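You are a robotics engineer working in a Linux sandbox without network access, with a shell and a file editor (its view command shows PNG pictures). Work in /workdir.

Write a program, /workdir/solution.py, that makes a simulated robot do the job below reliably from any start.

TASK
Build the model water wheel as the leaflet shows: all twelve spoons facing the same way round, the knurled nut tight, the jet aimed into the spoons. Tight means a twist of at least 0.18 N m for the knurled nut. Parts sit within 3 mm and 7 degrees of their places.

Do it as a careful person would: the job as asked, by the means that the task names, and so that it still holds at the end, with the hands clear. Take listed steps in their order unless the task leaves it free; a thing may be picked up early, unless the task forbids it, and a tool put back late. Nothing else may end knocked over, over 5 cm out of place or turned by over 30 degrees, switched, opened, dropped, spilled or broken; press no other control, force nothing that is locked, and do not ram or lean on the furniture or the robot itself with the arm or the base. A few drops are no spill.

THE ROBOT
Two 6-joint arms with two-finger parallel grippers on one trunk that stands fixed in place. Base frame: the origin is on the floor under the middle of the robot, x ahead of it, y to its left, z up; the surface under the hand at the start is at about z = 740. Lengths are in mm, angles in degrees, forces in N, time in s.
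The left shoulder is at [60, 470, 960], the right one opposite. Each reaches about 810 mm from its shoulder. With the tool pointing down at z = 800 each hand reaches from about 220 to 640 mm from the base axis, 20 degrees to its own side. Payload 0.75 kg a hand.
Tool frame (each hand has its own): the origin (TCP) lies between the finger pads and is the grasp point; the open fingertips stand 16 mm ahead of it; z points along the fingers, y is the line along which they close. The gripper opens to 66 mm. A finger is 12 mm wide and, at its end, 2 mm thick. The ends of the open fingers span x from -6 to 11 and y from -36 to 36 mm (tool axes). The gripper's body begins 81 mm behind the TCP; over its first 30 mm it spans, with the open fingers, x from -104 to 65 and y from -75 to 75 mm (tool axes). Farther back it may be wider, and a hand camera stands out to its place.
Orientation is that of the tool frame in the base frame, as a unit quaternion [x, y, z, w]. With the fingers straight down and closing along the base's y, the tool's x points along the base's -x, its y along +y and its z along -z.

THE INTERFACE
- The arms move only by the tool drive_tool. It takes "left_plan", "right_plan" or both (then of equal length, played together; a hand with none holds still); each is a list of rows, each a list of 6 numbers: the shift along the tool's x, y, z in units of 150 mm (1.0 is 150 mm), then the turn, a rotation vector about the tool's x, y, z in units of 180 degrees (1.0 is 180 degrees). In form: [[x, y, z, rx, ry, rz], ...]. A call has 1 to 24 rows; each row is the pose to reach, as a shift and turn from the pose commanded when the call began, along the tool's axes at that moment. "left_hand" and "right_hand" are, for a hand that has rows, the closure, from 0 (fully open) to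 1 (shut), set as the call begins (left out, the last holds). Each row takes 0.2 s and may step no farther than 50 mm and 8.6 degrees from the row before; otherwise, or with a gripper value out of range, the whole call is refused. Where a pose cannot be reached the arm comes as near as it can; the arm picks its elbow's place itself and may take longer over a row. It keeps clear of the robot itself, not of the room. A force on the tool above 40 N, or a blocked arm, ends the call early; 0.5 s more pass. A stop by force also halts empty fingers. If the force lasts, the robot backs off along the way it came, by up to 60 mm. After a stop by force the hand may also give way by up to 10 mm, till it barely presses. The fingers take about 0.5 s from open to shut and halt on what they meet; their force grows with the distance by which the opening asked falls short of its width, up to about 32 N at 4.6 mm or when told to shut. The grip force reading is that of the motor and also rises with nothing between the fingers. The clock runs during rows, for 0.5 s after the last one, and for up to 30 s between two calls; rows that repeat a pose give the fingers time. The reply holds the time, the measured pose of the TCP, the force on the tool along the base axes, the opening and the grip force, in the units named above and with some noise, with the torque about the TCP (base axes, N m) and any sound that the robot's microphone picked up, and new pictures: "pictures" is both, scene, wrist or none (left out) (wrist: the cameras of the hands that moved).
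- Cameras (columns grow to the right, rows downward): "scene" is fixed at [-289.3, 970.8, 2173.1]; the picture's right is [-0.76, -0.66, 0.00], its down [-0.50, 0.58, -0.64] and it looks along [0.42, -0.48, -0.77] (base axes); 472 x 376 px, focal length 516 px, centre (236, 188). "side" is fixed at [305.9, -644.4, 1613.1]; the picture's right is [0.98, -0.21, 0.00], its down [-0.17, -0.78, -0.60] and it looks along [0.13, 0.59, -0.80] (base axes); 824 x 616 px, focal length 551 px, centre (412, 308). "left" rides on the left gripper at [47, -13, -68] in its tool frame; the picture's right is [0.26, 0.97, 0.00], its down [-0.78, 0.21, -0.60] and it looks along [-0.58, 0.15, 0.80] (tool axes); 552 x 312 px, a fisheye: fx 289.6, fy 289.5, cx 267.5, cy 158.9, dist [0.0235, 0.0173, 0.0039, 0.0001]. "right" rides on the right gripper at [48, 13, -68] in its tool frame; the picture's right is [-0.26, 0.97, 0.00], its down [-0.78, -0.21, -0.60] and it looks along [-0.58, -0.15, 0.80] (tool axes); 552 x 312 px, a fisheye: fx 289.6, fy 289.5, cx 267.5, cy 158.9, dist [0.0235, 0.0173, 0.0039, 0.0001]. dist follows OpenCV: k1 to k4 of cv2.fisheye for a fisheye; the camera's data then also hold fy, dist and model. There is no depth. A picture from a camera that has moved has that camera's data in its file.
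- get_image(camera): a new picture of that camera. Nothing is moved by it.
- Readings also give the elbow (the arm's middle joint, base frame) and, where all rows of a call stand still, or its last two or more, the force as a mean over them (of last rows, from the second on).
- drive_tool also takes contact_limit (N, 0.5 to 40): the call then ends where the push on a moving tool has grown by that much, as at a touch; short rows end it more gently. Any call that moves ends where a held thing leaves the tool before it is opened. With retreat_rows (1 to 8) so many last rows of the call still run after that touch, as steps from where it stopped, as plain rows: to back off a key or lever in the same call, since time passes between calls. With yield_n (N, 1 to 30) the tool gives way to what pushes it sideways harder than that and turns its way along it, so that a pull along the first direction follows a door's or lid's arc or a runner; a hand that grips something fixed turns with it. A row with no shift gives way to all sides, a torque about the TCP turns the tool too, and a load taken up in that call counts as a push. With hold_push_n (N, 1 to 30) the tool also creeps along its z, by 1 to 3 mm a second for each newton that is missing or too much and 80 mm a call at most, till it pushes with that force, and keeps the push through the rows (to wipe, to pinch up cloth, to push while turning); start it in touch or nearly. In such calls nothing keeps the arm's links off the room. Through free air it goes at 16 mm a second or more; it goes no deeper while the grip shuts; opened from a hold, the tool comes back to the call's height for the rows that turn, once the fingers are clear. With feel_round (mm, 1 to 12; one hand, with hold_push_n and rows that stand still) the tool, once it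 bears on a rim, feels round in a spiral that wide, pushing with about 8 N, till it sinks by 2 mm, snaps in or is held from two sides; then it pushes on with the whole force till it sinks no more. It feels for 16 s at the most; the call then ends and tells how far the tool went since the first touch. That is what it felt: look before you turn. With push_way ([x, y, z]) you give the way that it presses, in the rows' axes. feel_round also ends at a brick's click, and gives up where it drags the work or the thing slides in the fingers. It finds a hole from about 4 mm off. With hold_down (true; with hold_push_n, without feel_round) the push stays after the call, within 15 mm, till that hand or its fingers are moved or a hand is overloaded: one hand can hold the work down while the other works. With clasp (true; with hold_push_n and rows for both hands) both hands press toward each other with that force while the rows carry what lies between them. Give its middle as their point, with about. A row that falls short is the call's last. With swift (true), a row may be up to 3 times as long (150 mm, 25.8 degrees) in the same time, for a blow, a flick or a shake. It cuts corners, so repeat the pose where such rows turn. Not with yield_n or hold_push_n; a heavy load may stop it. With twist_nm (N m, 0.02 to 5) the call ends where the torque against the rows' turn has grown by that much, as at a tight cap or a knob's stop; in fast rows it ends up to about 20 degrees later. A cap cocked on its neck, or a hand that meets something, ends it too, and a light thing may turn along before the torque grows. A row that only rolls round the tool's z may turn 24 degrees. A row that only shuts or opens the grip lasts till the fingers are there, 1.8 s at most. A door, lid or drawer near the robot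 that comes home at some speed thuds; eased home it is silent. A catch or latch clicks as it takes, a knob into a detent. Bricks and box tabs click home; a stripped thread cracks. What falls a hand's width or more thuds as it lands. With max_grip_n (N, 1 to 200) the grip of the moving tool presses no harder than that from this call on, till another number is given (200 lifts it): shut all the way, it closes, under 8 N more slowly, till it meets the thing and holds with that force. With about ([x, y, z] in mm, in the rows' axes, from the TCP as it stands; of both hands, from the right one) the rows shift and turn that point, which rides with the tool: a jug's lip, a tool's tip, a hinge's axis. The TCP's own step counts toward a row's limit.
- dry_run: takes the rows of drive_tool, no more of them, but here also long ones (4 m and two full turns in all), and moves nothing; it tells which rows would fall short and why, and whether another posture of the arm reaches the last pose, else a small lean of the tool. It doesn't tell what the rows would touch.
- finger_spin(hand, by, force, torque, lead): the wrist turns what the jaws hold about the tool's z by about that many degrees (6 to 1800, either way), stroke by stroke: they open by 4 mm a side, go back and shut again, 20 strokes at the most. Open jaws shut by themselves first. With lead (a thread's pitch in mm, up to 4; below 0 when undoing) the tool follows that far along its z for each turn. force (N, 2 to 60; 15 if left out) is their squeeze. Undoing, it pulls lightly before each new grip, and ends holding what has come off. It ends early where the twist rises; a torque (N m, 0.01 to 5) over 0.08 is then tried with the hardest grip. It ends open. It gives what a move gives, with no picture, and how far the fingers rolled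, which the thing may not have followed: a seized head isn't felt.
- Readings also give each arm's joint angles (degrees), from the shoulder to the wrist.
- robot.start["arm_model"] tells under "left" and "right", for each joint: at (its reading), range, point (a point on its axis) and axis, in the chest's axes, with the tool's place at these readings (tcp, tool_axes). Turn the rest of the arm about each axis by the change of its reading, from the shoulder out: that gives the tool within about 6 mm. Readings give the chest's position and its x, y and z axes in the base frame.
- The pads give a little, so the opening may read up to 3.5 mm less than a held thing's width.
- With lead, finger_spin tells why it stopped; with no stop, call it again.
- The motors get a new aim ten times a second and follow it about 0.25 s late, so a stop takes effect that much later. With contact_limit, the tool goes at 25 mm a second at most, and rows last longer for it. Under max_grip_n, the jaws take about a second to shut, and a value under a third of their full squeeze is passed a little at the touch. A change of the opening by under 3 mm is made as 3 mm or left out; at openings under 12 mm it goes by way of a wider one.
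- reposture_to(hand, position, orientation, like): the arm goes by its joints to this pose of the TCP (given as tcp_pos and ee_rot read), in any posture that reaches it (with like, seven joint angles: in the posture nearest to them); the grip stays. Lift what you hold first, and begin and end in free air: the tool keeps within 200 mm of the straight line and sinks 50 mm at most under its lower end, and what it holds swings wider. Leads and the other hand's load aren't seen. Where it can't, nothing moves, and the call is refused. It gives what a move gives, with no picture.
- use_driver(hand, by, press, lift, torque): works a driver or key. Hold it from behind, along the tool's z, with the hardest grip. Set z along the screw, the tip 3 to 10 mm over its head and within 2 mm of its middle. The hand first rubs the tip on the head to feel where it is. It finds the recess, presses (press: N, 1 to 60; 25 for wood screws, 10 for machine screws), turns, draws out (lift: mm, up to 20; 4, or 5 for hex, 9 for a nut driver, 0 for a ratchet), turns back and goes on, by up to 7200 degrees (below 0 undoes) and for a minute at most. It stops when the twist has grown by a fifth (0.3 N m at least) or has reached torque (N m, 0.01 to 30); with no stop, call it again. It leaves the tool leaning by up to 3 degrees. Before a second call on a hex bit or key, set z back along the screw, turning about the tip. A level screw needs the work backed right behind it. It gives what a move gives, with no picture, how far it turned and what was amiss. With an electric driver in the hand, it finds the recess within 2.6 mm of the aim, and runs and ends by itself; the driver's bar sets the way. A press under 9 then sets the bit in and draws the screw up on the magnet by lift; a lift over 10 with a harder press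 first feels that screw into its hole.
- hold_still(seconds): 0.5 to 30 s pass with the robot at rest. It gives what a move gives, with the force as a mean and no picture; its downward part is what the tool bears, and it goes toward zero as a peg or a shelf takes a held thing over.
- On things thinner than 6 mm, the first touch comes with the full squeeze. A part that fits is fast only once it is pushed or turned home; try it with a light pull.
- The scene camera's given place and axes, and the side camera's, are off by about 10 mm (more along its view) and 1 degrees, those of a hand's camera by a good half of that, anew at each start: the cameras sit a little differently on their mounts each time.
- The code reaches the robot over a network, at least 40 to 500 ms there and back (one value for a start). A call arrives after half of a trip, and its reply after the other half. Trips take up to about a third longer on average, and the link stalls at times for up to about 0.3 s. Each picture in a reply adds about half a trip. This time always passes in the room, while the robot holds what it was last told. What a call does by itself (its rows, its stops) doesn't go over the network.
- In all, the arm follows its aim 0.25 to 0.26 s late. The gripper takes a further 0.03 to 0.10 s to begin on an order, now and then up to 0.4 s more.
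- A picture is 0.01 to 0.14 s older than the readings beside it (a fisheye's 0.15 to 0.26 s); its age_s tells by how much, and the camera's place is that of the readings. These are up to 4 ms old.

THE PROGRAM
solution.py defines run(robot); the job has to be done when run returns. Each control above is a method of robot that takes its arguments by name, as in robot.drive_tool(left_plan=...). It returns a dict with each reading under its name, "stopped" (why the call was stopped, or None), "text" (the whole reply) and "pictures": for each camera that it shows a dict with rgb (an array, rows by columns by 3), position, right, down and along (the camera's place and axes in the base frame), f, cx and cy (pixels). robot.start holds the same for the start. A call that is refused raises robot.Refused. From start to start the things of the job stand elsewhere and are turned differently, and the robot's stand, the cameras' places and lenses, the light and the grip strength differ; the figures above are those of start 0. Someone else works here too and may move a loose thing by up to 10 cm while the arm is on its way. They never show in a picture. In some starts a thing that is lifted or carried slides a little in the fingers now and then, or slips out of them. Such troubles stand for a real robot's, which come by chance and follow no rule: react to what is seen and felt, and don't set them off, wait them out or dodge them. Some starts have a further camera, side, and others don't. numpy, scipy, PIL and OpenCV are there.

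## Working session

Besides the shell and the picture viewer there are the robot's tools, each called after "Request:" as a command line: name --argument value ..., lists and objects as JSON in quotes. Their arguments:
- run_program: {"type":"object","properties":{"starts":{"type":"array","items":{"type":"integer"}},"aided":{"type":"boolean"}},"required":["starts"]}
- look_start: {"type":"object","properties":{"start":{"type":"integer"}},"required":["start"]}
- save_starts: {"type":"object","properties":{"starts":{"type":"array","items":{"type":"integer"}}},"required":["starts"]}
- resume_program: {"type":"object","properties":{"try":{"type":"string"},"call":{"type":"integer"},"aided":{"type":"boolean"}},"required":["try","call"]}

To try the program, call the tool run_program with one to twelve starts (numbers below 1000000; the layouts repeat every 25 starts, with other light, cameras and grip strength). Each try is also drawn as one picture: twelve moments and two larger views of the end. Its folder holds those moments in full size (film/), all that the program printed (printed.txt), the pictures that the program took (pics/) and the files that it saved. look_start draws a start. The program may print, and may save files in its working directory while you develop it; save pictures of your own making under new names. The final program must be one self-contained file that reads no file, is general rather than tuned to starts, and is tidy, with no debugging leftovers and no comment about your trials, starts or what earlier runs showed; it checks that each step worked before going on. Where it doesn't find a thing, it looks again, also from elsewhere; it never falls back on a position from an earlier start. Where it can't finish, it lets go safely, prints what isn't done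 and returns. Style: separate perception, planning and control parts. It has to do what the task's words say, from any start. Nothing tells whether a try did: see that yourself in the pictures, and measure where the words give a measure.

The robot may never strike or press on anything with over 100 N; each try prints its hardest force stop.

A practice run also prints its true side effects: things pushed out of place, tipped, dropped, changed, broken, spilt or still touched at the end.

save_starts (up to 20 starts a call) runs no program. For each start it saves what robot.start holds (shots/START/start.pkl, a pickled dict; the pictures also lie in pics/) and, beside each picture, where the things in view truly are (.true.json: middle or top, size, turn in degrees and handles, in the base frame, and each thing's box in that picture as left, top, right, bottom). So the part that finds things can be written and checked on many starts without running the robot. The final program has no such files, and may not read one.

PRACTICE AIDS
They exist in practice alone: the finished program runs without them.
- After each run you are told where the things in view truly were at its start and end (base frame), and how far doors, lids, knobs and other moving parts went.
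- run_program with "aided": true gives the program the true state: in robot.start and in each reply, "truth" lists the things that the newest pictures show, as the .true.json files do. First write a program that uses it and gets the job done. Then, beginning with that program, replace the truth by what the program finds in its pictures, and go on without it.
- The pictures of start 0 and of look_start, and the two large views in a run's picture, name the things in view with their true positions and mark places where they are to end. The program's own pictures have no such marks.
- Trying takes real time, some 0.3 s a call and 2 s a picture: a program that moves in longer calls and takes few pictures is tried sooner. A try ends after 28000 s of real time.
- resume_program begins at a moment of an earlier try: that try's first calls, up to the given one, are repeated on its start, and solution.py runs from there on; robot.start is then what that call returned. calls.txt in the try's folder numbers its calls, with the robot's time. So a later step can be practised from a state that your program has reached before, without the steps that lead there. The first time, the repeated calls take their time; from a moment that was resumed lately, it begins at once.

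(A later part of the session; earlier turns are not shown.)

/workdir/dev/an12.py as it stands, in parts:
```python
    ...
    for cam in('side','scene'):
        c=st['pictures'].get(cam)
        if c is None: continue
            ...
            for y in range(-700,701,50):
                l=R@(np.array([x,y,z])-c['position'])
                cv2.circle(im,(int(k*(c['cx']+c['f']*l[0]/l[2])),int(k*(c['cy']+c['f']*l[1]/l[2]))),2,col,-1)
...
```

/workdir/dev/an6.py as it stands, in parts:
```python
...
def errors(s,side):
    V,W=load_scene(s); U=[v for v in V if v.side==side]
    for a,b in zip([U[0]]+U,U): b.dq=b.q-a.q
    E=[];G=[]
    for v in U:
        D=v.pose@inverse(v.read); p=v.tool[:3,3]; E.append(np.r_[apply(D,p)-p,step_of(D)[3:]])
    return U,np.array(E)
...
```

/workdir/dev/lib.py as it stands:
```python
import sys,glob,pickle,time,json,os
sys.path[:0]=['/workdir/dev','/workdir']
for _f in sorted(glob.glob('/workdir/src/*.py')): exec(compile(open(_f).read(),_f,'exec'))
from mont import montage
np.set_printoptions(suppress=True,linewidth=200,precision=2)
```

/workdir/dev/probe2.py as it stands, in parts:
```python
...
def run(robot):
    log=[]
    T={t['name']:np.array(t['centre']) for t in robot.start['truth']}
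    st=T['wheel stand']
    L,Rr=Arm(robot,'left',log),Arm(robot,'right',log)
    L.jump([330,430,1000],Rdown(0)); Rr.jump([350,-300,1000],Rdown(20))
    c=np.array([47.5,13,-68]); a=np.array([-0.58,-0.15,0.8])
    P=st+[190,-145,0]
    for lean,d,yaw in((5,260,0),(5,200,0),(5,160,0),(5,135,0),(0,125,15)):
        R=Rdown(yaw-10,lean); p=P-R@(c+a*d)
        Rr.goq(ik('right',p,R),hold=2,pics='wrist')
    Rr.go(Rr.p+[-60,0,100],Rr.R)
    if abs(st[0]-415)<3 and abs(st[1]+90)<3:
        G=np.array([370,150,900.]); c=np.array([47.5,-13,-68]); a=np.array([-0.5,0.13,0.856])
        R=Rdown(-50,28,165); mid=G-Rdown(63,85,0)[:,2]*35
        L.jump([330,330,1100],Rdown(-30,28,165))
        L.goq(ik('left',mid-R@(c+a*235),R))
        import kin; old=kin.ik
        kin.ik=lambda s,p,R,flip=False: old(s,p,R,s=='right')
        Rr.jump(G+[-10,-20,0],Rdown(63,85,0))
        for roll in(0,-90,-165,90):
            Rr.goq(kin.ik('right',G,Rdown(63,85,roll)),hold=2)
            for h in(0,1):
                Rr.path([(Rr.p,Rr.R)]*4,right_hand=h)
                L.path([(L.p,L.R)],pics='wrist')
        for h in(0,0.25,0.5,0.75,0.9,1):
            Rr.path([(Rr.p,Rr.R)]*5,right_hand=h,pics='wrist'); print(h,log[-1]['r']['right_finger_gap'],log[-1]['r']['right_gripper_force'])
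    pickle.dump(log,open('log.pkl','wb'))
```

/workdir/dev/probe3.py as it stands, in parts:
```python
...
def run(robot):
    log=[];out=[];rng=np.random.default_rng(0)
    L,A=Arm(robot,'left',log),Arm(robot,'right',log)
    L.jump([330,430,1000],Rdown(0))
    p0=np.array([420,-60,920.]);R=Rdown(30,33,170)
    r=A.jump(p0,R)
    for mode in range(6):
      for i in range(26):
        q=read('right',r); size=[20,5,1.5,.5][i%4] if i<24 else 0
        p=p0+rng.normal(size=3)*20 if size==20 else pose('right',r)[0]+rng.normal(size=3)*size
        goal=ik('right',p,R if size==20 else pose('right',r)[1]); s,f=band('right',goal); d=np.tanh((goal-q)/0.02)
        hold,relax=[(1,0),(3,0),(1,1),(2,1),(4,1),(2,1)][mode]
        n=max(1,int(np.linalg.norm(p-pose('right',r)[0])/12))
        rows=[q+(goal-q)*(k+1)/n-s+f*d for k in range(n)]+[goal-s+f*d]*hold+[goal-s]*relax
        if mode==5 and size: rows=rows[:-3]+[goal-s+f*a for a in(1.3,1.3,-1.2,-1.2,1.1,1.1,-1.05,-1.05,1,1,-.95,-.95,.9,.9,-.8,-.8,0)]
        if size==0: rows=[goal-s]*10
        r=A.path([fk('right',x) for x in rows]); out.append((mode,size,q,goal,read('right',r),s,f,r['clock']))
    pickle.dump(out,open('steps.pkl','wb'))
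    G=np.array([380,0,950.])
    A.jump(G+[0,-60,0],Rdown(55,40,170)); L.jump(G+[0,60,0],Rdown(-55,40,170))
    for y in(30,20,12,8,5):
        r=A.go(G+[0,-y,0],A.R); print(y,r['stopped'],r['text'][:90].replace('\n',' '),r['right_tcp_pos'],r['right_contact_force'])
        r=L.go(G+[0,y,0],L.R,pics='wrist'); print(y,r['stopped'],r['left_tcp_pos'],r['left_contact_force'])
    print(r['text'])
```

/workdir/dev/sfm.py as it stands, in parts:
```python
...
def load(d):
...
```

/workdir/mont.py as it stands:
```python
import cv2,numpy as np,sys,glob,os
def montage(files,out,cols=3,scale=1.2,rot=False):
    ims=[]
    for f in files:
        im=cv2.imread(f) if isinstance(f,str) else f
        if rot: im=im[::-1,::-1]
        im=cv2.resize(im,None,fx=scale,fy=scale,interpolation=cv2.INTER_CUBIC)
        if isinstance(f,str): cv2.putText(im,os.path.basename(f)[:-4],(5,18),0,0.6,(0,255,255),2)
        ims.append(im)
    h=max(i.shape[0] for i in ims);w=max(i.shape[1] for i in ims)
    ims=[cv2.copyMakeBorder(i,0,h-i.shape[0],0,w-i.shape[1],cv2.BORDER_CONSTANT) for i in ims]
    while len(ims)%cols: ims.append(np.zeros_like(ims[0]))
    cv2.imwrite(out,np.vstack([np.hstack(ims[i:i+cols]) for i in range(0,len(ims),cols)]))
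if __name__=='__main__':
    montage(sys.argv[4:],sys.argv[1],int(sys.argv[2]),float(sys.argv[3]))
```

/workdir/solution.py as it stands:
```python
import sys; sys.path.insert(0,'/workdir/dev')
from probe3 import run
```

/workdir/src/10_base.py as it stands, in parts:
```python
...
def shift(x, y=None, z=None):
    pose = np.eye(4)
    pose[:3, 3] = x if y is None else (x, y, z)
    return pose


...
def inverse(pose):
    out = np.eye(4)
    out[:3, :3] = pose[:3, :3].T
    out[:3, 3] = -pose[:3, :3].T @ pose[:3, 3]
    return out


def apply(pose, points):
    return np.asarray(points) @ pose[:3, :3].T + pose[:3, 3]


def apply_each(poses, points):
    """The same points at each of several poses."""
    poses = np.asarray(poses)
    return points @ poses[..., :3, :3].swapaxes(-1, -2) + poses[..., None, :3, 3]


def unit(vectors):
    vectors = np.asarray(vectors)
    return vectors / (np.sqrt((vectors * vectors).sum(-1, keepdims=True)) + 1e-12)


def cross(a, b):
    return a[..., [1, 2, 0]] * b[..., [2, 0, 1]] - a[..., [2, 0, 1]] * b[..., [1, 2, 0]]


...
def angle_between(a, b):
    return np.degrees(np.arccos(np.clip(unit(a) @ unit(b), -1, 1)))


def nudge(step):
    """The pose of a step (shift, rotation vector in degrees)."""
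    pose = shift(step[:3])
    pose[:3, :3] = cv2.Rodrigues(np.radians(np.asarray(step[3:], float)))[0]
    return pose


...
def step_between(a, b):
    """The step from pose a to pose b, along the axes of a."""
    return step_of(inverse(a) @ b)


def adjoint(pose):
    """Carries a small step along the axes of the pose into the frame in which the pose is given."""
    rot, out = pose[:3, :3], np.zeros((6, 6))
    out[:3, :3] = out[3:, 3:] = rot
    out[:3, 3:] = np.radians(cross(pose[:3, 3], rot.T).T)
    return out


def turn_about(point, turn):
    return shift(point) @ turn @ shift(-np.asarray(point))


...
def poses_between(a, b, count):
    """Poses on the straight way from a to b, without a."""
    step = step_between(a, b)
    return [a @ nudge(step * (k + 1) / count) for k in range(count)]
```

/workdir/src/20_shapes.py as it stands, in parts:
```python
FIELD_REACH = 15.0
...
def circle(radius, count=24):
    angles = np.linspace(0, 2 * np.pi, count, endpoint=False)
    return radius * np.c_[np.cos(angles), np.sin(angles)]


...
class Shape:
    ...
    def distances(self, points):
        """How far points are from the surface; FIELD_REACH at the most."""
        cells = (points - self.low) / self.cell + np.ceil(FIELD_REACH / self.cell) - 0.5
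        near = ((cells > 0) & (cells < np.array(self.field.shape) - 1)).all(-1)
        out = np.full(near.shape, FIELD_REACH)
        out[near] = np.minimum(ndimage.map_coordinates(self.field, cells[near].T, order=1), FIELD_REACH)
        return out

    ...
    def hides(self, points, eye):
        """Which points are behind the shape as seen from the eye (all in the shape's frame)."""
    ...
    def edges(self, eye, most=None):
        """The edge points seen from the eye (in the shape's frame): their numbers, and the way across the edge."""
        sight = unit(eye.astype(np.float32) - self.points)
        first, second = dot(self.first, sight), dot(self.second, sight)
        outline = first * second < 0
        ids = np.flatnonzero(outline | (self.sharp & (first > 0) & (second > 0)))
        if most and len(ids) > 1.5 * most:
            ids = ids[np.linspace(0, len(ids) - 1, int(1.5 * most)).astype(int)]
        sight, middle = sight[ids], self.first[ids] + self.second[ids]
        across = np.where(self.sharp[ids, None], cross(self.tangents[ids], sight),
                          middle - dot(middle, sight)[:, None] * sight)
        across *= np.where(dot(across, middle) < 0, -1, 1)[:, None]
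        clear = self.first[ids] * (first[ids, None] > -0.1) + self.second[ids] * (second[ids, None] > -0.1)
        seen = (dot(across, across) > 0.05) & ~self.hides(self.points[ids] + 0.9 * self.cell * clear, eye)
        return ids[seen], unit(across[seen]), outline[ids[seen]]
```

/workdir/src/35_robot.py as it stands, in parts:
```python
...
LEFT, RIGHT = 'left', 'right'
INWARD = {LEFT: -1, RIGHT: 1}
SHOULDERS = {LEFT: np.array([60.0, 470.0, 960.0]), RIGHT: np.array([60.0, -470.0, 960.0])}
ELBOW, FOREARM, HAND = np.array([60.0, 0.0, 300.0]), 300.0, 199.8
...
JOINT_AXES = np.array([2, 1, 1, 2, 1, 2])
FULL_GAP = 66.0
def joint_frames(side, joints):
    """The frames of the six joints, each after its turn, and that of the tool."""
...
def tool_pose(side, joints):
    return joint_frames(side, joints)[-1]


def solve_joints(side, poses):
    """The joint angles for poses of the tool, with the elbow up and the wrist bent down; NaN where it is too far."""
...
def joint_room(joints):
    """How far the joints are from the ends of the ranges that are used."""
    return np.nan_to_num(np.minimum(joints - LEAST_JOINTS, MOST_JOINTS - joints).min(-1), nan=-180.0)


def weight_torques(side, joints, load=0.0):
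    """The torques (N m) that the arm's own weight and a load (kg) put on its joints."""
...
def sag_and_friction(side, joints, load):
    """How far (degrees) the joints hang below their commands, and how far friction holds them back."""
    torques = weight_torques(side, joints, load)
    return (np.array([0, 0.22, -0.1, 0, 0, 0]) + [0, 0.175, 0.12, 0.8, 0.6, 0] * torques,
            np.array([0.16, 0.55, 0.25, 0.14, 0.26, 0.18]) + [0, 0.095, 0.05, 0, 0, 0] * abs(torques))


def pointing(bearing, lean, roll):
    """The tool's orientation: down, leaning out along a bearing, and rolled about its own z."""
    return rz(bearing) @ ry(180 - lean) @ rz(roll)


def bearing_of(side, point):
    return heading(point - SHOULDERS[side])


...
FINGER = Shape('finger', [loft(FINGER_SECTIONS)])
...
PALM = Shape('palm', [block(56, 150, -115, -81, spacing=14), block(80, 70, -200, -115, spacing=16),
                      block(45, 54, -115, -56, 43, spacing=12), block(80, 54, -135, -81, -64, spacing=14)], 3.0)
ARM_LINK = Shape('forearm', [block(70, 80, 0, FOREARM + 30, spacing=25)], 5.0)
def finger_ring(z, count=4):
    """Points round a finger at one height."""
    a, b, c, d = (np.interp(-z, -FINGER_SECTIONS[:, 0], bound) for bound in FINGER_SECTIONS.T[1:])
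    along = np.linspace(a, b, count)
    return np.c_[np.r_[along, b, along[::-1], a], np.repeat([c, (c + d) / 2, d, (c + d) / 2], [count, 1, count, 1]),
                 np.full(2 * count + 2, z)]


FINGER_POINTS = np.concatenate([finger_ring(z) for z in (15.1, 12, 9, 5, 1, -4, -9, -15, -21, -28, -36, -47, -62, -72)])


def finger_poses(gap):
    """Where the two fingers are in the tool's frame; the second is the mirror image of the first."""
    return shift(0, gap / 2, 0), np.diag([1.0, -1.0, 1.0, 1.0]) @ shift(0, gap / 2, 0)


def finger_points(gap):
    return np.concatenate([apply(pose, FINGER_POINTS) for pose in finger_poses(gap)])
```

```bash
cd /workdir; cat > src/40_view.py <<'E'
# ----------------------------------------------------------------------------------------------------------------
# Perception: pictures, and models laid over them
# ----------------------------------------------------------------------------------------------------------------

FAINT = 0.025
Trace = namedtuple('Trace', 'ids points across pixels steps')
Match = namedtuple('Match', 'slopes offsets weights')


class Thing:
    """A shape at a pose."""

    def __init__(self, shape, pose):
        self.shape, self.pose = shape, pose

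    @property
    def place(self):
        return self.pose[:3, 3]

    @property
    def centre(self):
        return apply(self.pose, self.shape.centre)


class Calibration:
    """How an arm and its camera truly lie, given what is read.

    The errors are those of the six joints, a step of the shoulder, and a step of the camera on its mount.
    """

    SD = np.r_[0.8, 0.8, 0.8, 2.5, 2.5, 2.5, 4, 4, 4, 0.4, 0.4, 0.05, 3, 3, 3, 0.6, 0.6, 0.6]
    GIVE = np.array([0, 0, -0.04, -0.2, -0.28, 0])

    def __init__(self, side, mount):
        self.side, self.mount, self.errors = side, mount, np.zeros(18)

    @property
    def base(self):
        return turn_about(SHOULDERS[self.side], nudge(self.errors[6:12]))

    @property
    def eye(self):
        """The camera's pose in the tool's frame."""
        return self.mount @ nudge(self.errors[12:])

    def frames(self, joints):
        bent = joints + self.errors[:6] + self.GIVE * weight_torques(self.side, joints)
        return self.base @ joint_frames(self.side, bent)

    def tool(self, joints):
        return self.frames(joints)[-1]

    def rough_joints(self, poses):
        """The readings at which the tool is at these poses, without the give of the wrist."""
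        return solve_joints(self.side, inverse(self.base) @ np.asarray(poses)) - self.errors[:6]

    def joints(self, pose):
        rough = self.rough_joints(pose)
        return rough - self.GIVE * weight_torques(self.side, rough)

    def slopes(self, joints):
        """The step of the camera (in the base frame) for each of the errors."""
        frames = self.frames(joints)
        turns = [adjoint(frame)[:, 3 + axis] for frame, axis in zip(frames, JOINT_AXES)]
        return np.c_[np.transpose(turns), adjoint(shift(SHOULDERS[self.side])), adjoint(frames[-1] @ self.eye)]


class View:
    """A picture of a hand's camera. free marks where the hand's own fingers are not."""

    def __init__(self, picture, calibration, joints, gap):
        self.rgb = np.ascontiguousarray(picture['rgb'][..., :3])
        self.focal = np.array([picture['f'], picture['fy']])
        self.middle = np.array([picture['cx'], picture['cy']])
        self.lens = np.array(picture['dist'])
        self.calibration, self.joints, self.gap = calibration, joints, gap
        self.tensors = {}
        self.locate()

    def locate(self, margin=3):
        self.tool = self.calibration.tool(self.joints)
        self.pose = self.tool @ self.calibration.eye
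        self.place = self.pose[:3, 3]
        self.free = np.ones(self.rgb.shape[:2], np.uint8)
        for pose in finger_poses(self.gap):
            for slab in np.round(self.pixels(apply(self.tool @ pose, FINGER_SLABS))).astype(np.int32):
                cv2.fillConvexPoly(self.free, cv2.convexHull(slab), 0)
        self.free = cv2.erode(self.free, np.ones((2 * margin + 1,) * 2), borderValue=0)

    def bend(self, angle):
        square, k = angle * angle, self.lens
        return 1 + square * (k[0] + square * (k[1] + square * (k[2] + square * k[3])))

    def pixels(self, points):
        local = (points - self.place) @ self.pose[:3, :3]
        radius = np.hypot(local[..., 0], local[..., 1]) + 1e-9
        angle = np.arctan2(radius, local[..., 2])
        return self.middle + self.focal * local[..., :2] * (angle * self.bend(angle) / radius)[..., None]

    def shows(self, pixels):
        return sample(self.free, pixels, cv2.INTER_NEAREST) > 0

    def colours(self):
        """Brightness, red over green and green over blue, all as logarithms."""
        mix = np.array([[0.35, 0.45, 0.2], [1.6, -1.6, 0], [0, 0.8, -0.8]], np.float32)
        return cv2.transform(np.log(self.rgb.astype(np.float32) + 18), mix)

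    def tensor(self, blur):
        """How sharply the picture changes, and in which way (as a doubled angle)."""
        if blur not in self.tensors:
            smooth = cv2.GaussianBlur(self.colours(), (0, 0), blur)
            gx, gy = (cv2.Sobel(smooth, -1, a, 1 - a, scale=np.hypot(blur, 1) / 8) for a in (1, 0))
            total = np.ones((1, 3), np.float32)
            self.tensors[blur] = cv2.merge([cv2.transform(gx * gx - gy * gy, total), cv2.transform(2 * gx * gy, total)])
        return self.tensors[blur]


def sample(image, pixels, how=cv2.INTER_LINEAR):
    """The image's values at any array of pixels; zero outside."""
    flat = pixels.reshape(-1, 2).astype(np.float32)
    padded = np.zeros((len(flat) // 512 + 1, 512, 2), np.float32)
    padded.reshape(-1, 2)[:len(flat)] = flat
    values = cv2.remap(image, padded, None, how).reshape((-1,) + image.shape[2:])
    return values[:len(flat)].reshape(pixels.shape[:-1] + image.shape[2:])


def in_line(view, a, b):
    """Whether two things may overlap in a view."""
    ways = [thing.centre - view.place for thing in (a, b)]
    sizes = [np.arcsin(min(1.0, thing.shape.radius / np.linalg.norm(way))) for thing, way in zip((a, b), ways)]
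    return angle_between(*ways) < np.degrees(sum(sizes))


def unhidden(view, thing, points, others):
    """Which points of a thing are not behind one of the others."""
    seen = np.ones(len(points), bool)
    for other in others:
        if other is not thing and seen.any() and in_line(view, thing, other):
            back = inverse(other.pose)
            seen[seen] = ~other.shape.hides(apply(back, points[seen] + 1.5 * UP), apply(back, view.place))
    return seen


def trace_edges(view, thing, others=(), most=None):
    """Where the edges of a thing should show in a view. A step is one pixel across the edge."""
    ids, across = thing.shape.edges(apply(inverse(thing.pose), view.place), most)
    points = apply(thing.pose, thing.shape.points[ids])
    pixels = view.pixels(points)
    seen = view.shows(pixels)
    seen[seen] = unhidden(view, thing, points[seen], others)
    points, pixels, across = points[seen], pixels[seen], across[seen] @ thing.pose[:3, :3].T
    reach = np.linalg.norm(points - view.place, axis=1, keepdims=True) / view.focal[0]
    return Trace(ids[seen], points, across / reach, pixels, view.pixels(points + across * reach) - pixels)


def edge_strength(view, pixels, steps, blur):
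    way = unit(steps)
    tensor = sample(view.tensor(blur), pixels)
    along = tensor[..., 0] * (way[..., 0] ** 2 - way[..., 1] ** 2) + tensor[..., 1] * 2 * way[..., 0] * way[..., 1]
    return np.sqrt(np.maximum(2 * along - np.hypot(tensor[..., 0], tensor[..., 1]), 0))


def match_edges(view, trace, spread):
    """For each traced point, the three best edges of the picture nearby; spread (pixels) is how far off it may be."""
    blur = 0.8 if spread < 2.5 else 2.0
    stride = max(0.5, blur / 2)
    count = np.ceil((2.5 * spread + 1) / stride) + 1
    offsets = np.arange(-count, count + 1) * stride
    pixels = trace.pixels[:, None] + trace.steps[:, None] * offsets[:, None]
    strength = edge_strength(view, pixels, trace.steps[:, None], blur)
    left, here, right = strength[:, :-2], strength[:, 1:-1], strength[:, 2:]
    peaks = here * ((here > left) & (here >= right) & view.shows(pixels[:, 1:-1]))
    best = np.argsort(-peaks, axis=1)[:, :3]
    left, here, right, peaks = (np.take_along_axis(a, best, 1) for a in (left, here, right, peaks))
    fine = np.clip(0.5 * (right - left) / np.maximum(2 * here - left - right, 1e-6), -0.5, 0.5)
    slopes = np.c_[trace.across, np.radians(cross(trace.points, trace.across))]
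    return Match(slopes, offsets[best + 1] + fine * stride, peaks ** 2 / (peaks ** 2 + FAINT ** 2))


def best_step(blocks, sd, gone, spread):
    """The change of some unknowns that lays traced points on their edges.

    A block is a match, the unknowns that bear on it, and the step in the base frame that each of them causes.
    """
    step = np.zeros(len(gone))
    blocks = [(match, columns, match.slopes @ steps) for match, columns, steps in blocks]
    for narrowing in (1.0, 0.85, 0.7, 0.6):
        matrix, pull = np.diag(1 / np.square(sd)), -gone / np.square(sd)
        for match, columns, slopes in blocks:
            misses = (match.offsets - (slopes @ step[columns])[:, None]) / (spread * narrowing)
            likely = match.weights * np.exp(-0.5 * misses ** 2)
            share = slopes.T / ((likely.sum(1) + 0.25) * (4 + spread ** 2))
            matrix[np.ix_(columns, columns)] += (share * likely.sum(1)) @ slopes
            pull[columns] += share @ (likely * match.offsets).sum(1)
        step = np.linalg.solve(matrix, pull)
    return step


def align(views, thing, sd, spreads, others=(), pivot=None, most=300):
    """A copy of the thing, moved till its edges lie on those of the pictures. Each spread is one round.

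    sd says how far it may be off, as a step along the axes of the pivot (by default upright, at the thing's centre).
    """
    pivot = shift(thing.centre) if pivot is None else pivot
    others = [other for other in others if other is not thing]
    found, gone = Thing(thing.shape, thing.pose), np.zeros(6)
    for spread in spreads:
        steps = adjoint(shift(apply(pivot, gone[:3]) - pivot[:3, 3]) @ pivot)
        traces = [(view, trace_edges(view, found, others, most)) for view in views]
        blocks = [(match_edges(view, trace, spread), np.arange(6), steps) for view, trace in traces if len(trace.ids)]
        gone = gone + best_step(blocks, sd, gone, spread)
        found.pose = pivot @ nudge(gone) @ inverse(pivot) @ thing.pose
    return found


def support(view, trace, slack=1.0):
    """For each traced point, how clearly (0 to 1) the picture has an edge there."""
    match = match_edges(view, trace, slack)
    return (match.weights * np.exp(-0.5 * (match.offsets / slack) ** 2)).max(1)
E
python3 - <<'E'
s=open('/workdir/src/20_shapes.py').read()
s=s.replace('''        outline = first * second < 0
        ids = np.flatnonzero(outline | (self.sharp & (first > 0) & (second > 0)))''','''        ids = np.flatnonzero((first * second < 0) | (self.sharp & (first > 0) & (second > 0)))''')
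s=s.replace("return ids[seen], unit(across[seen]), outline[ids[seen]]","return ids[seen], unit(across[seen])")
open('/workdir/src/20_shapes.py','w').write(s)
s=open('/workdir/src/35_robot.py').read()
s=s.replace('''FINGER_POINTS = np.concatenate([finger_ring(z) for z in (15.1, 12, 9, 5, 1, -4, -9, -15, -21, -28, -36, -47, -62, -72)])
''','''FINGER_RINGS = np.array([finger_ring(z) for z in (15.1, 12, 9, 5, 1, -4, -9, -15, -21, -28, -36, -42, -47, -55, -62, -72)])
FINGER_POINTS = FINGER_RINGS.reshape(-1, 3)
FINGER_SLABS = np.concatenate([FINGER_RINGS[:-2], FINGER_RINGS[1:-1]], 1)
''')
open('/workdir/src/35_robot.py','w').write(s)
E
cat > src/60_space.py <<'E'
# ----------------------------------------------------------------------------------------------------------------
# Planning: free space and routes
# ----------------------------------------------------------------------------------------------------------------

TRAVEL = np.array([9.0, 9.0, 7.0, 3.5, 4.0, 1.6])
ROUTE_ROOM = 12.0


class Trouble(Exception):
    """A step did not go as it should."""


class Scene:
    """What is known of the table. Till it has been surveyed, the hands stay above all that may be on it."""

    def __init__(self):
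        self.things = []
        self.floor = TABLE + AXLE_TOP + 5
        self.stand = Thing(STAND, shift(430, -50, TABLE))

    def all(self, shape):
        return [thing for thing in self.things if thing.shape is shape]

    def without(self, *things):
        return [thing for thing in self.things if thing not in things]

    def room(self, points, things):
        """How far points are from the table, the robot's platform, the leaflet and these things, up to FIELD_REACH."""
        flat = points.reshape(-1, 3)
        x, y, z = flat.T
        leaflet = np.maximum(0.87 * (self.stand.place[0] + 165 - x) + 0.5 * (z - TABLE), abs(y - self.stand.place[1]) - 260)
        gaps = np.minimum.reduce([z - self.floor, np.maximum(x - 188, z - 838), leaflet, np.full(len(z), FIELD_REACH)])
        return np.minimum(gaps, distances_to(things, flat)).reshape(points.shape[:-1])


def distances_to(things, points):
    """How far points are from the nearest of the things, up to FIELD_REACH."""
    flat = points.reshape(-1, 3)
    gaps, (x, y, z) = np.full(len(flat), FIELD_REACH), np.ascontiguousarray(flat.T)
    for thing in things:
        centre = thing.centre
        reach = abs(thing.pose[:3, :3]) @ (thing.shape.high - thing.shape.low) / 2 + FIELD_REACH
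        near = np.flatnonzero(abs(z - centre[2]) < reach[2])
        near = near[(abs(x[near] - centre[0]) < reach[0]) & (abs(y[near] - centre[1]) < reach[1])]
        if len(near):
            gaps[near] = np.minimum(gaps[near], thing.shape.distances(apply(inverse(thing.pose), flat[near])))
    return gaps.reshape(points.shape[:-1])


def hand_points(gap):
    return np.r_[finger_points(gap), PALM.points]


def hand_things(tool, gap):
    return [Thing(PALM, tool)] + [Thing(FINGER, tool @ pose) for pose in finger_poses(gap)]


def travel(a, b):
    """About how far (mm) the hand goes between two sets of joint angles."""
    return np.linalg.norm((b - a) * TRAVEL, axis=-1)


def plan_route(scene, arm, goal, things):
    """Joint angles, from one to the next of which the arm can go straight, ending at the goal; None if there are none."""
    points, start = arm.points(), arm.joints

    def room(path):
        return scene.room(apply_each([arm.calibration.tool(joints) for joints in path], points), things).min(1)

    ends = np.minimum(room([start, goal]) - 1.5, ROUTE_ROOM)

    def free(a, b):
        path = np.linspace(a, b, int(travel(a, b) / 14) + 2)
        needed = np.minimum(ends[0] + 0.1 * travel(start, path), ends[1] + 0.1 * travel(goal, path))
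        return all((room(path[k::4]) >= np.minimum(needed[k::4], ROUTE_ROOM)).all() for k in range(min(4, len(path))))

    def escapes(joints):
        pose, back = arm.calibration.tool(joints), unit((SHOULDERS[arm.side] - arm.calibration.tool(joints)[:3, 3]) * [1, 1, 0])
        poses = [shift(UP * up + back * inward) @ pose for up, inward in ((50, 0), (50, 50), (110, 30), (110, 110), (0, 90))]
        poses += [shift(UP * 60) @ pose @ shift(0, 0, -60), pose @ shift(0, 0, -70)]
        return [joints] + [via for via in arm.calibration.rough_joints(poses) if joint_room(via) > 0 and free(joints, via)]

    if free(start, goal):
        return [goal]
    firsts, lasts = escapes(start), escapes(goal)
    pairs = sorted(itertools.product(firsts, lasts), key=lambda p: travel(start, p[0]) + travel(*p) + travel(p[1], goal))
    for first, last in pairs[1:]:
        if free(first, last):
            return [first, last, goal]
    for swing, reach in itertools.product((0, -20, 20), ((-5, 95), (-30, 115), (10, 65))):
        for first, last in pairs[::3]:
            middle = (first + last) / 2
            middle[:3] = middle[0] + swing * INWARD[arm.side], *reach
            if free(first, middle) and free(middle, last):
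                return [first, middle, last, goal]
    return None


def sight_line(calibration):
    """The direction (in the tool's frame) of the middle of what the camera sees beside the fingers."""
    return unit([-0.38, -0.1 * calibration.eye[1, 3] / 13, 0.92])


def viewpoint(calibration, point, height, lean, roll, veer=0.0):
    """The tool's pose from which its camera, so high above a point, looks at it."""
    turn = pointing(bearing_of(calibration.side, point) + veer, lean, roll)
    sight = turn[:3, :3] @ sight_line(calibration)
    return shift(point + sight * height / min(sight[2], -0.4)) @ turn @ shift(-calibration.eye[:3, 3])


def survey_poses(calibration):
    """Poses from which the camera sees its half of the table twice over, with the wrist turned every way."""
    side = calibration.side
    stops = [(-14, 300, -12, 0), (-10, 470, 0, 0), (0, 620, 15, 10), (25, 630, 10, -20), (48, 660, 18, 0), (30, 470, -10, 15),
             (40, 320, -15, -10), (57, 500, 10, 85), (42, 480, 20, 95), (26, 400, 0, 90), (10, 420, 10, 80),
             (-8, 290, 12, 160), (-2, 450, 30, 165), (14, 570, 35, 165), (30, 400, 25, 165), (48, 580, 35, 160),
             (38, 560, 15, -100), (6, 440, 10, -90)]
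    return [viewpoint(calibration, apply(shift(SHOULDERS[side] * [1, 1, 0]) @ rz(INWARD[side] * bearing), [reach, 0, TABLE]),
                      250, lean, INWARD[side] * roll) for bearing, reach, lean, roll in stops]
E
cat > src/70_arm.py <<'E'
# ----------------------------------------------------------------------------------------------------------------
# Control
# ----------------------------------------------------------------------------------------------------------------

ROW_UNITS = np.array([150.0, 150.0, 150.0, 180.0, 180.0, 180.0])
MOST_ROWS = 24


class Arm:
    """Leads one arm, with allowance for the sag and the friction of its joints."""

    def __init__(self, robot, side):
        self.robot, self.side = robot, side
        self.read(robot.start)
        picture = robot.start['pictures'][side]
        camera = shift(picture['position'])
        camera[:3, :3] = Rotation.from_matrix(np.c_[picture['right'], picture['down'], picture['along']]).as_matrix()
        self.calibration = Calibration(side, inverse(self.reading) @ camera)
        self.command, self.sure = self.reading, False
        self.trims = np.zeros((2, 6))
        self.closure = 0.0
        self.load = None

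    def read(self, reply):
        self.reading = shift(reply[self.side + '_tcp_pos'])
        self.reading[:3, :3] = Rotation.from_quat(reply[self.side + '_ee_rot']).as_matrix()
        self.joints = solve_joints(self.side, self.reading)
        self.gap = reply[self.side + '_finger_gap']
        self.force = np.array(reply[self.side + '_contact_force'])

    @property
    def pose(self):
        return self.calibration.tool(self.joints)

    def points(self):
        """Points of the hand and of what it holds, in the tool's frame."""
        points = hand_points(self.gap)
        return points if self.load is None else np.r_[points, apply(self.load.pose, self.load.shape.outline)]

    def things(self):
        """The arm and what it holds, as things to keep clear of."""
        frames = self.calibration.frames(self.joints)
        held = [] if self.load is None else [Thing(self.load.shape, frames[-1] @ self.load.pose)]
        return hand_things(frames[-1], self.gap) + [Thing(ARM_LINK, frames[3] @ shift(0, 0, -FOREARM))] + held

    def band(self, joints):
        return np.array(sag_and_friction(self.side, joints, 0.0 if self.load is None else self.load.shape.mass)) + self.trims

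    def rebase(self):
        """Commands the pose at which the arm stands, so that the command is known. Only in free air."""
        joints = self.joints - self.band(self.joints)[0]
        pose, sign = tool_pose(self.side, joints), INWARD[self.side]
        like = np.insert(joints * [sign, 1, 1, sign, 1, sign], 2, 0.0)
        self.read(self.robot.reposture_to(hand=self.side, position=pose[:3, 3].tolist(), like=like.tolist(),
                                          orientation=Rotation.from_matrix(pose[:3, :3]).as_quat().tolist()))
        self.command, self.sure = pose, True

    def play(self, poses, **options):
        """Commands poses, one to a row, with more rows between those that are too far apart."""
        rows, before = [], self.command
        for pose in poses:
            step = step_between(before, pose)
            rows += poses_between(before, pose, int(max(np.linalg.norm(step[:3]) / 47, np.linalg.norm(step[3:]) / 8.3)) + 1)
            before = pose
        for part in np.array_split(rows, -(-len(rows) // MOST_ROWS))[:-1]:
            self.call(part)
        return self.call(np.array_split(rows, -(-len(rows) // MOST_ROWS))[-1], **options)

    def call(self, rows, **options):
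        plan = [(step_between(self.command, row) / ROW_UNITS).tolist() for row in rows]
        reply = self.robot.drive_tool(**{self.side + '_plan': plan, self.side + '_hand': self.closure}, **options)
        self.read(reply)
        self.command = rows[-1]
        if reply['stopped']:
            self.command, self.sure = self.reading, False
            raise Trouble(f'the {self.side} arm was stopped: {reply["stopped"]}')
        return reply

    def follow(self, aims, free=True, picture=False):
        """Leads the joints through aims, one to a row, and lets them come to rest. It learns from free moves."""
        commands, before, push = [], self.joints, np.zeros(6)
        for aim in aims:
            push = np.clip(push + (aim - before) / 0.02, -1, 1)
            sag, friction = self.band(aim)
            commands.append(aim - sag + push * friction)
            before = aim
        commands += [commands[-1]] * 2 + [aims[-1] - sag]
        reply = self.play([tool_pose(self.side, joints) for joints in commands], pictures='wrist' if picture else 'none')
        if free:
            miss = np.clip(self.joints - aims[-1], -0.3, 0.3) * (abs(push) == 1)
            self.trims += 0.12 * np.array([miss, -miss * push])
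        return self.view_of(reply) if picture else None

    def go_by(self, route, picture=False):
        """Goes through free air, straight in the joints from one end of a leg to the next."""
        aims, before = [], self.joints
        for joints in route:
            length = travel(before, joints)
            if length > 1 or joints is route[-1]:
                turn = np.linalg.norm(step_between(tool_pose(self.side, before), tool_pose(self.side, joints))[3:])
                count = int(max(length / 34, turn / 7, abs(joints - before).max() / 7.5)) + 2
                shares = np.interp(np.arange(1, count + 1), [0, 1, count - 1, count], [0, 0.5, count - 1.5, count - 1]) / (count - 1)
                aims += list(before + np.outer(shares, joints - before))
                before = joints
        return self.follow(aims, picture=picture)

    def go_along(self, poses, free=True, picture=False):
        """Leads the tool through poses, one to a row."""
        aims = np.array([self.calibration.joints(pose) for pose in poses])
        if joint_room(aims).min() < -2:
            raise Trouble(f'the {self.side} arm cannot reach that')
        return self.follow([self.joints + 0.02 * np.clip((aims[0] - self.joints) / 0.02, -1, 1), *aims], free, picture)

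    def go_straight(self, pose, pace=8.0, free=True, picture=False):
        """Goes to a pose in a straight line, by so many mm a row."""
        step = step_between(self.pose, pose)
        count = int(max(np.linalg.norm(step[:3]), 3 * np.linalg.norm(step[3:])) / pace) + 1
        return self.go_along(poses_between(self.pose, pose, count), free, picture)

    def set_gap(self, gap, **options):
        self.closure = float(np.clip(1 - gap / FULL_GAP, 0, 1))
        self.call([self.command] * 2, **options)

    def view_of(self, reply):
        return View(reply['pictures'][self.side], self.calibration, self.joints, self.gap)

    def look(self):
        reply = self.robot.get_image(camera=self.side)
        if self.side + '_tcp_pos' in reply:
            self.read(reply)
        return self.view_of(reply)
E
cat > dev/t1.py <<'E'
from lib import *
s=pickle.load(open('/workdir/shots/0/start.pkl','rb'))
class R: start=s
for side in(LEFT,RIGHT):
    a=Arm(R,side); print(a.joints,s[side+'_joint angles']); sc=Scene()
    for p in survey_poses(a.calibration):
        q=a.calibration.joints(p); t=time.time(); r=plan_route(sc,a,q,[]); 
        print(p[:3,3],q,joint_room(q),sc.room(apply(p,a.points()),[]).min(),r and len(r),round(time.time()-t,2)); a.joints=q
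E
cd dev; export OMP_NUM_THREADS=1 OPENBLAS_NUM_THREADS=1; python3 t1.py
```

```text
[-34.97  17.26  82.15   0.14  81.39 -34.88] [34.9, 17.4, 0.0, 82.0, -0.1, 81.5, 34.9]
[340.09 527.19 914.19] [ 11.85   1.33 118.55  -0.47  72.21  -1.96] 46.45037878410794 15.0 1 0.01
[469.62 528.15 922.43] [ 8.08 14.97 97.11 -0.   68.08 -1.92] 51.03168218385429 15.0 1 0.0
[556.71 439.68 936.08] [ -3.9   20.29  87.61   1.19  57.35 -14.41] 44.35234008396758 15.0 1 0.0
[540.64 253.94 931.84] [-24.15  29.29  73.1   -0.15  67.8   20.9 ] 36.7058803993711 15.0 1 0.0
[388.23  76.23 940.19] [-50.49  21.13  86.07   0.94  55.05  -2.9 ] 42.04682338057056 15.0 1 0.0
[440.15 221.01 916.19] [-33.    29.42  75.96  -0.53  84.73 -17.9 ] 35.270948548790045 15.0 1 0.0
[298.31 265.78 912.25] [-40.51   8.15 110.48  -0.13  76.45   9.54] 43.54644326311869 15.0 1 0.01
[271.29  38.47 921.97] [-64.45  20.93  88.68   1.46  60.65 -93.06] 45.066012558751126 15.0 1 0.01
[345.3  137.38 920.78] [ -50.74    8.7   109.03    4.37   42.77 -106.45] 29.767558726008012 15.0 1 0.0
[407.21 237.78 922.43] [-33.78  15.66  96.07  -0.01  68.4  -97.78] 50.336784290924676 15.0 1 0.0
[435.56 343.79 922.7 ] [-19.39   6.31 109.96   1.99  54.05 -90.43] 41.04940142430764 15.0 1 0.0
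[363.24 506.91 913.87] [   6.77   -9.81  131.38    0.35   46.57 -161.44] 11.557184716070054 15.0 1 0.01
[471.35 483.21 907.26] [   1.79    1.89  124.53    0.26   23.79 -165.43] 7.573586112975647 15.0 1 0.0
[560.75 343.94 906.86] [ -14.17   17.35  104.55    0.24   23.33 -165.36] 7.639994539867985 15.0 1 0.0
[385.35 280.83 908.29] [ -30.23   -2.51  127.85    0.19   29.85 -165.37] 7.6285989239961225 15.0 1 0.0
[407.78  75.25 906.96] [ -48.79   18.9   102.08    1.1    24.27 -161.66] 11.26663350488522 15.0 1 0.01
[497.26 208.05 925.88] [-30.13  23.19  85.06  -2.4   57.09 108.92] 42.80510844824942 15.0 1 0.01
[456.38 488.78 925.67] [  3.54   6.17 109.51  -2.01  54.63 100.57] 41.634420734537315 15.0 1 0.01
[60.97 19.9  64.53 -0.03 96.34 60.97] [61.0, 20.0, 0.0, 64.4, -0.1, 96.3, 61.0]
[ 341.19 -527.11  913.04] [-11.8    1.62 118.44   0.48  72.04   2.  ] 46.56461996438371 15.0 1 0.01
[ 470.93 -527.98  921.52] [-8.03 15.25 96.87  0.   68.03  1.97] 50.74610468991815 15.0 1 0.0
[ 558.26 -439.4   935.51] [ 3.92 20.61 87.22 -1.2  57.42 14.44] 44.41885833589272 15.0 1 0.0
[ 541.3  -252.67  931.18] [ 24.25  29.56  72.79   0.13  67.85 -20.79] 36.442089860381444 15.0 1 0.0
[388.8  -74.76 939.71] [50.55 21.44 85.68 -0.96 55.13  2.97] 42.12884905834283 15.0 1 0.0
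[ 441.11 -220.42  915.1 ] [32.99 29.71 75.69  0.52 84.71 17.9 ] 35.28946687825264 15.0 1 0.0
[ 298.65 -264.78  911.03] [ 40.6    8.42 110.38   0.16  76.29  -9.46] 43.70870056329372 15.0 1 0.0
[272.73 -38.6  921.03] [64.28 21.08 88.63 -1.43 60.54 92.88] 44.91524963259019 15.0 1 0.01
[ 346.71 -137.99  919.77] [ 50.51   8.86 109.02  -4.27  42.6  106.17] 29.597163765022884 15.0 1 0.0
[ 408.11 -238.74  921.52] [33.6  15.77 96.1   0.01 68.26 97.6 ] 50.234719705271544 15.0 1 0.0
[ 436.54 -344.87  921.78] [ 19.18   6.48 109.92  -1.95  53.91  90.2 ] 40.90754709666861 15.0 1 0.0
[ 362.28 -507.54  912.71] [ -6.93  -9.84 131.67  -0.3   46.31 161.26] 11.744824951334351 15.0 1 0.01
[ 470.82 -483.84  905.82] [ -1.91   1.98 124.75  -0.11  23.47 165.19] 7.8126042057686504 15.0 1 0.0
[ 560.54 -344.68  905.37] [ 14.07  17.43 104.75  -0.1   23.04 165.16] 7.8424751933502534 15.0 1 0.0
[ 385.12 -281.71  906.91] [ 30.1   -2.45 128.1   -0.08  29.54 165.16] 7.8368820889386654 15.0 1 0.0
[408.14 -76.   905.47] [ 48.69  18.99 102.26  -0.97  23.99 161.45] 10.986614234021232 15.0 1 0.0
[ 496.25 -207.48  925.03] [  30.25   23.14   85.32    2.37   56.88 -108.79] 42.86260930578183 15.0 1 0.01
[ 455.96 -487.61  924.84] [  -3.36    6.16  109.71    1.97   54.45 -100.38] 41.447355060739035 15.0 1 0.01
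```

```bash
cd /workdir; cat > dev/survey_run.py <<'E'
from lib import *
class Spy:
    def __init__(s,r): s.r=r; s.start=r.start; s.truth={}; s.n=0; s.last=None
    def __getattr__(s,name):
        def f(**k):
            rep=getattr(s.r,name)(**k); s.n+=1; s.last=rep
            s.seen=rep.get('truth'); return rep
        return f
def run(robot):
    robot=Spy(robot); t0=time.time(); arms={s:Arm(robot,s) for s in(LEFT,RIGHT)}; scene=Scene(); out=[]
    def go(arm,pose,picture=False):
        other=arms[LEFT if arm.side==RIGHT else RIGHT]; q=arm.calibration.joints(pose)
        v=arm.go_by(plan_route(scene,arm,q,other.things()),picture)
        if picture: out.append(dict(side=arm.side,picture=robot.last['pictures'][arm.side],joints=arm.joints,gap=arm.gap,goal=q,truth=robot.seen,trims=arm.trims.copy()))
    for a in arms.values(): a.rebase()
    park=lambda a: shift(330,-450*INWARD[a.side],980)@pointing(0,0,0)
    go(arms[LEFT],park(arms[LEFT]))
    for side in(RIGHT,LEFT):
        a=arms[side]
        for p in survey_poses(a.calibration): go(a,p,True)
        go(a,park(a))
    pickle.dump((out,{s:a.calibration.mount for s,a in arms.items()}),open('survey.pkl','wb'))
    print(robot.n,'calls',round(time.time()-t0),'s; keys',len(robot.get_image(camera='left')))
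E
echo "import sys; sys.path.insert(0,'/workdir/dev')
from survey_run import run" > solution.py
```

```text
(no output)
```

Request:
run_program --starts '[0]' --aided true

```text
start 0: the program ran to its end; ended at 146 s after 45 calls; force stops 0; side effects: none; picture: runs/008_start0/film.png
truly, at the start (base frame, mm): wheel stand middle [515.0, 10.0, 793.0], turned -90.0 degrees; brass spoon middle [385.0, 480.0, 746.0], turned 57.0 degrees; brass spoon middle [360.0, 387.0, 753.0], turned -176.0 degrees; brass spoon middle [640.0, 447.0, 753.0], turned -52.0 degrees; brass spoon middle [473.0, 161.0, 745.0], turned -5.0 degrees; brass spoon middle [314.0, 449.0, 746.0], turned 99.0 degrees; brass spoon middle [471.0, 332.0, 756.0], turned -85.0 degrees; brass spoon middle [581.0, 443.0, 753.0], turned -76.0 degrees; brass spoon middle [552.0, 370.0, 764.0], turned 0.0 degrees; brass spoon middle [552.0, 330.0, 764.0], turned 0.0 degrees; brass spoon middle [499.0, 422.0, 755.0], turned -91.0 degrees; brass spoon middle [552.0, 250.0, 764.0], turned 0.0 degrees; brass spoon middle [324.0, 285.0, 746.0], turned 127.0 degrees; thrust washer middle [407.0, -337.0, 754.0], turned -170.0 degrees; wooden hub middle [565.0, -225.0, 784.0], turned -90.0 degrees; cover plate middle [412.0, -207.0, 758.0], turned -90.0 degrees
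truly, at the end (base frame, mm): wheel stand middle [515.0, 10.0, 793.0], turned -90.0 degrees; brass spoon middle [385.0, 480.0, 746.0], turned 57.0 degrees; brass spoon middle [360.0, 387.0, 753.0], turned -176.0 degrees; brass spoon middle [640.0, 447.0, 753.0], turned -52.0 degrees; brass spoon middle [473.0, 161.0, 745.0], turned -5.0 degrees; brass spoon middle [314.0, 449.0, 746.0], turned 99.0 degrees; brass spoon middle [471.0, 332.0, 756.0], turned -85.0 degrees; brass spoon middle [581.0, 443.0, 753.0], turned -76.0 degrees; brass spoon middle [552.0, 370.0, 764.0], turned 0.0 degrees; brass spoon middle [552.0, 330.0, 764.0], turned 0.0 degrees; brass spoon middle [499.0, 422.0, 755.0], turned -91.0 degrees; brass spoon middle [552.0, 250.0, 764.0], turned 0.0 degrees; brass spoon middle [324.0, 285.0, 746.0], turned 127.0 degrees; thrust washer middle [407.0, -337.0, 754.0], turned -170.0 degrees; wooden hub middle [565.0, -225.0, 784.0], turned -90.0 degrees; cover plate middle [412.0, -207.0, 758.0], turned -90.0 degrees
44 calls 88 s; keys 5
```

```bash
cd /workdir/dev; export OMP_NUM_THREADS=1 OPENBLAS_NUM_THREADS=1; cat >> lib.py <<'E'
def load_survey(s):
    f=sorted(glob.glob(f'/workdir/runs/*_start{s}/survey.pkl'))[-1]; out,mounts=pickle.load(open(f,'rb'))
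    C={k:Calibration(k,m) for k,m in mounts.items()}
    V=[View(o['picture'],C[o['side']],o['joints'],o['gap']) for o in out]
    return V,C,out
def bright(rgb,g=0.75): return (255*(rgb[...,::-1]/255.)**g).astype(np.uint8)
def overlay(v,things,scale=2,others=()):
    im=cv2.resize(bright(v.rgb),None,fx=scale,fy=scale,interpolation=cv2.INTER_CUBIC)
    for t in things:
        for p in trace_edges(v,t,others).pixels: cv2.circle(im,tuple(np.round(((p+0.5)*scale-0.5)*16).astype(int)),10,(255,255,0),-1,cv2.LINE_AA,4)
    return im
def closeup(v,things,P,half,size=400,others=(),draw=True):
    z=unit(P-v.place); x=unit(np.cross(v.pose[:3,1],z)); y=np.cross(z,x); g=np.linspace(-half,half,size)
    m=v.pixels(P+g[None,:,None]*x+g[:,None,None]*y).astype(np.float32)
    im=bright(cv2.remap(v.rgb,m,None,cv2.INTER_LANCZOS4))
    for t in things if draw else ():
        d=trace_edges(v,t,others).points-v.place; d=d*(np.linalg.norm(P-v.place)/(d@z))[:,None]
        for p in (np.c_[d@x,d@y]+half)/(2*half)*(size-1): cv2.circle(im,tuple(np.round(p*16).astype(int)),12,(255,255,0),-1,cv2.LINE_AA,4)
    return im
def mosaic(V,z=750,step=1.5,xr=(200,760),yr=(-620,620)):
    x,y=np.meshgrid(np.arange(xr[1],xr[0],-step),np.arange(yr[1],yr[0],-step),indexing='ij'); P=np.stack([x,y,0*x+z],-1); acc=0;n=0
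    for v in V:
        px=v.pixels(P); d=P-v.place; w=v.shows(px)*(-unit(d)[...,2])**6; acc=acc+sample(v.rgb,px)*w[...,None]; n=n+w
    return bright(acc/(n[...,None]+1e-9))
E
cat > t2.py <<'E'
from lib import *
V,C,out=load_survey(0)
E=np.array([o['joints']-o['goal'] for o in out]); print(E[:18].std(0),E[18:].std(0)); print(out[17]['trims'],out[-1]['trims'])
print(np.array([tool_pose(o['side'],o['joints'])[:3,3]-tool_pose(o['side'],o['goal'])[:3,3] for o in out]).T)
ims=[bright(v.rgb)*np.maximum(v.free[...,None],0.5) for v in V[18::3]]
a=np.vstack([np.hstack(ims[:3]),np.hstack(ims[3:])]).astype(np.uint8)
m=mosaic(V); montage([cv2.resize(a,None,fx=.7,fy=.7),m],'/workdir/v/a.png',1,1)
E
python3 t2.py
```

```text
[0.12 0.19 0.21 0.24 0.15 0.28] [0.09 0.11 0.13 0.23 0.18 0.28]
[[ 0.   -0.03  0.08  0.03 -0.1  -0.08]
 [-0.03  0.01  0.1  -0.1  -0.08  0.01]] [[ 0.02 -0.01  0.02 -0.02 -0.07  0.  ]
 [-0.09 -0.06  0.01  0.05 -0.15 -0.03]]
[[ 0.35 -0.13 -0.4  -1.54  1.32 -0.11  0.    0.28  1.33 -0.91 -0.5  -1.25 -1.21  0.35  1.23 -1.16 -1.44 -1.4  -0.65 -0.82  0.25  0.82  0.5  -0.45 -0.06  0.31  1.14 -0.    0.68  0.89  0.16 -0.16
   0.2  -0.61 -1.85  0.58]
 [-0.72 -1.34 -0.85  1.03  1.31 -0.76 -0.53  0.92  0.21  0.99  0.01  0.33  1.5  -1.08  1.1   0.86 -0.35  0.01 -0.36 -1.33 -1.03 -0.1  -0.18  0.67  0.82  0.41 -0.1   0.97 -0.64  0.6   0.03  0.31
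   0.28 -1.41 -0.02  0.83]
 [ 0.73  0.02 -0.7  -0.21  0.66  0.9  -0.07 -0.55 -0.22 -0.59 -0.36 -0.16  0.36  0.08 -0.41 -0.8  -0.67  0.58 -0.32 -0.09  0.13  1.42  2.09 -0.29 -0.48 -0.09 -0.33  1.    0.62  0.28 -0.58 -0.31
  -0.78 -0.89 -1.91  0.45]]
```

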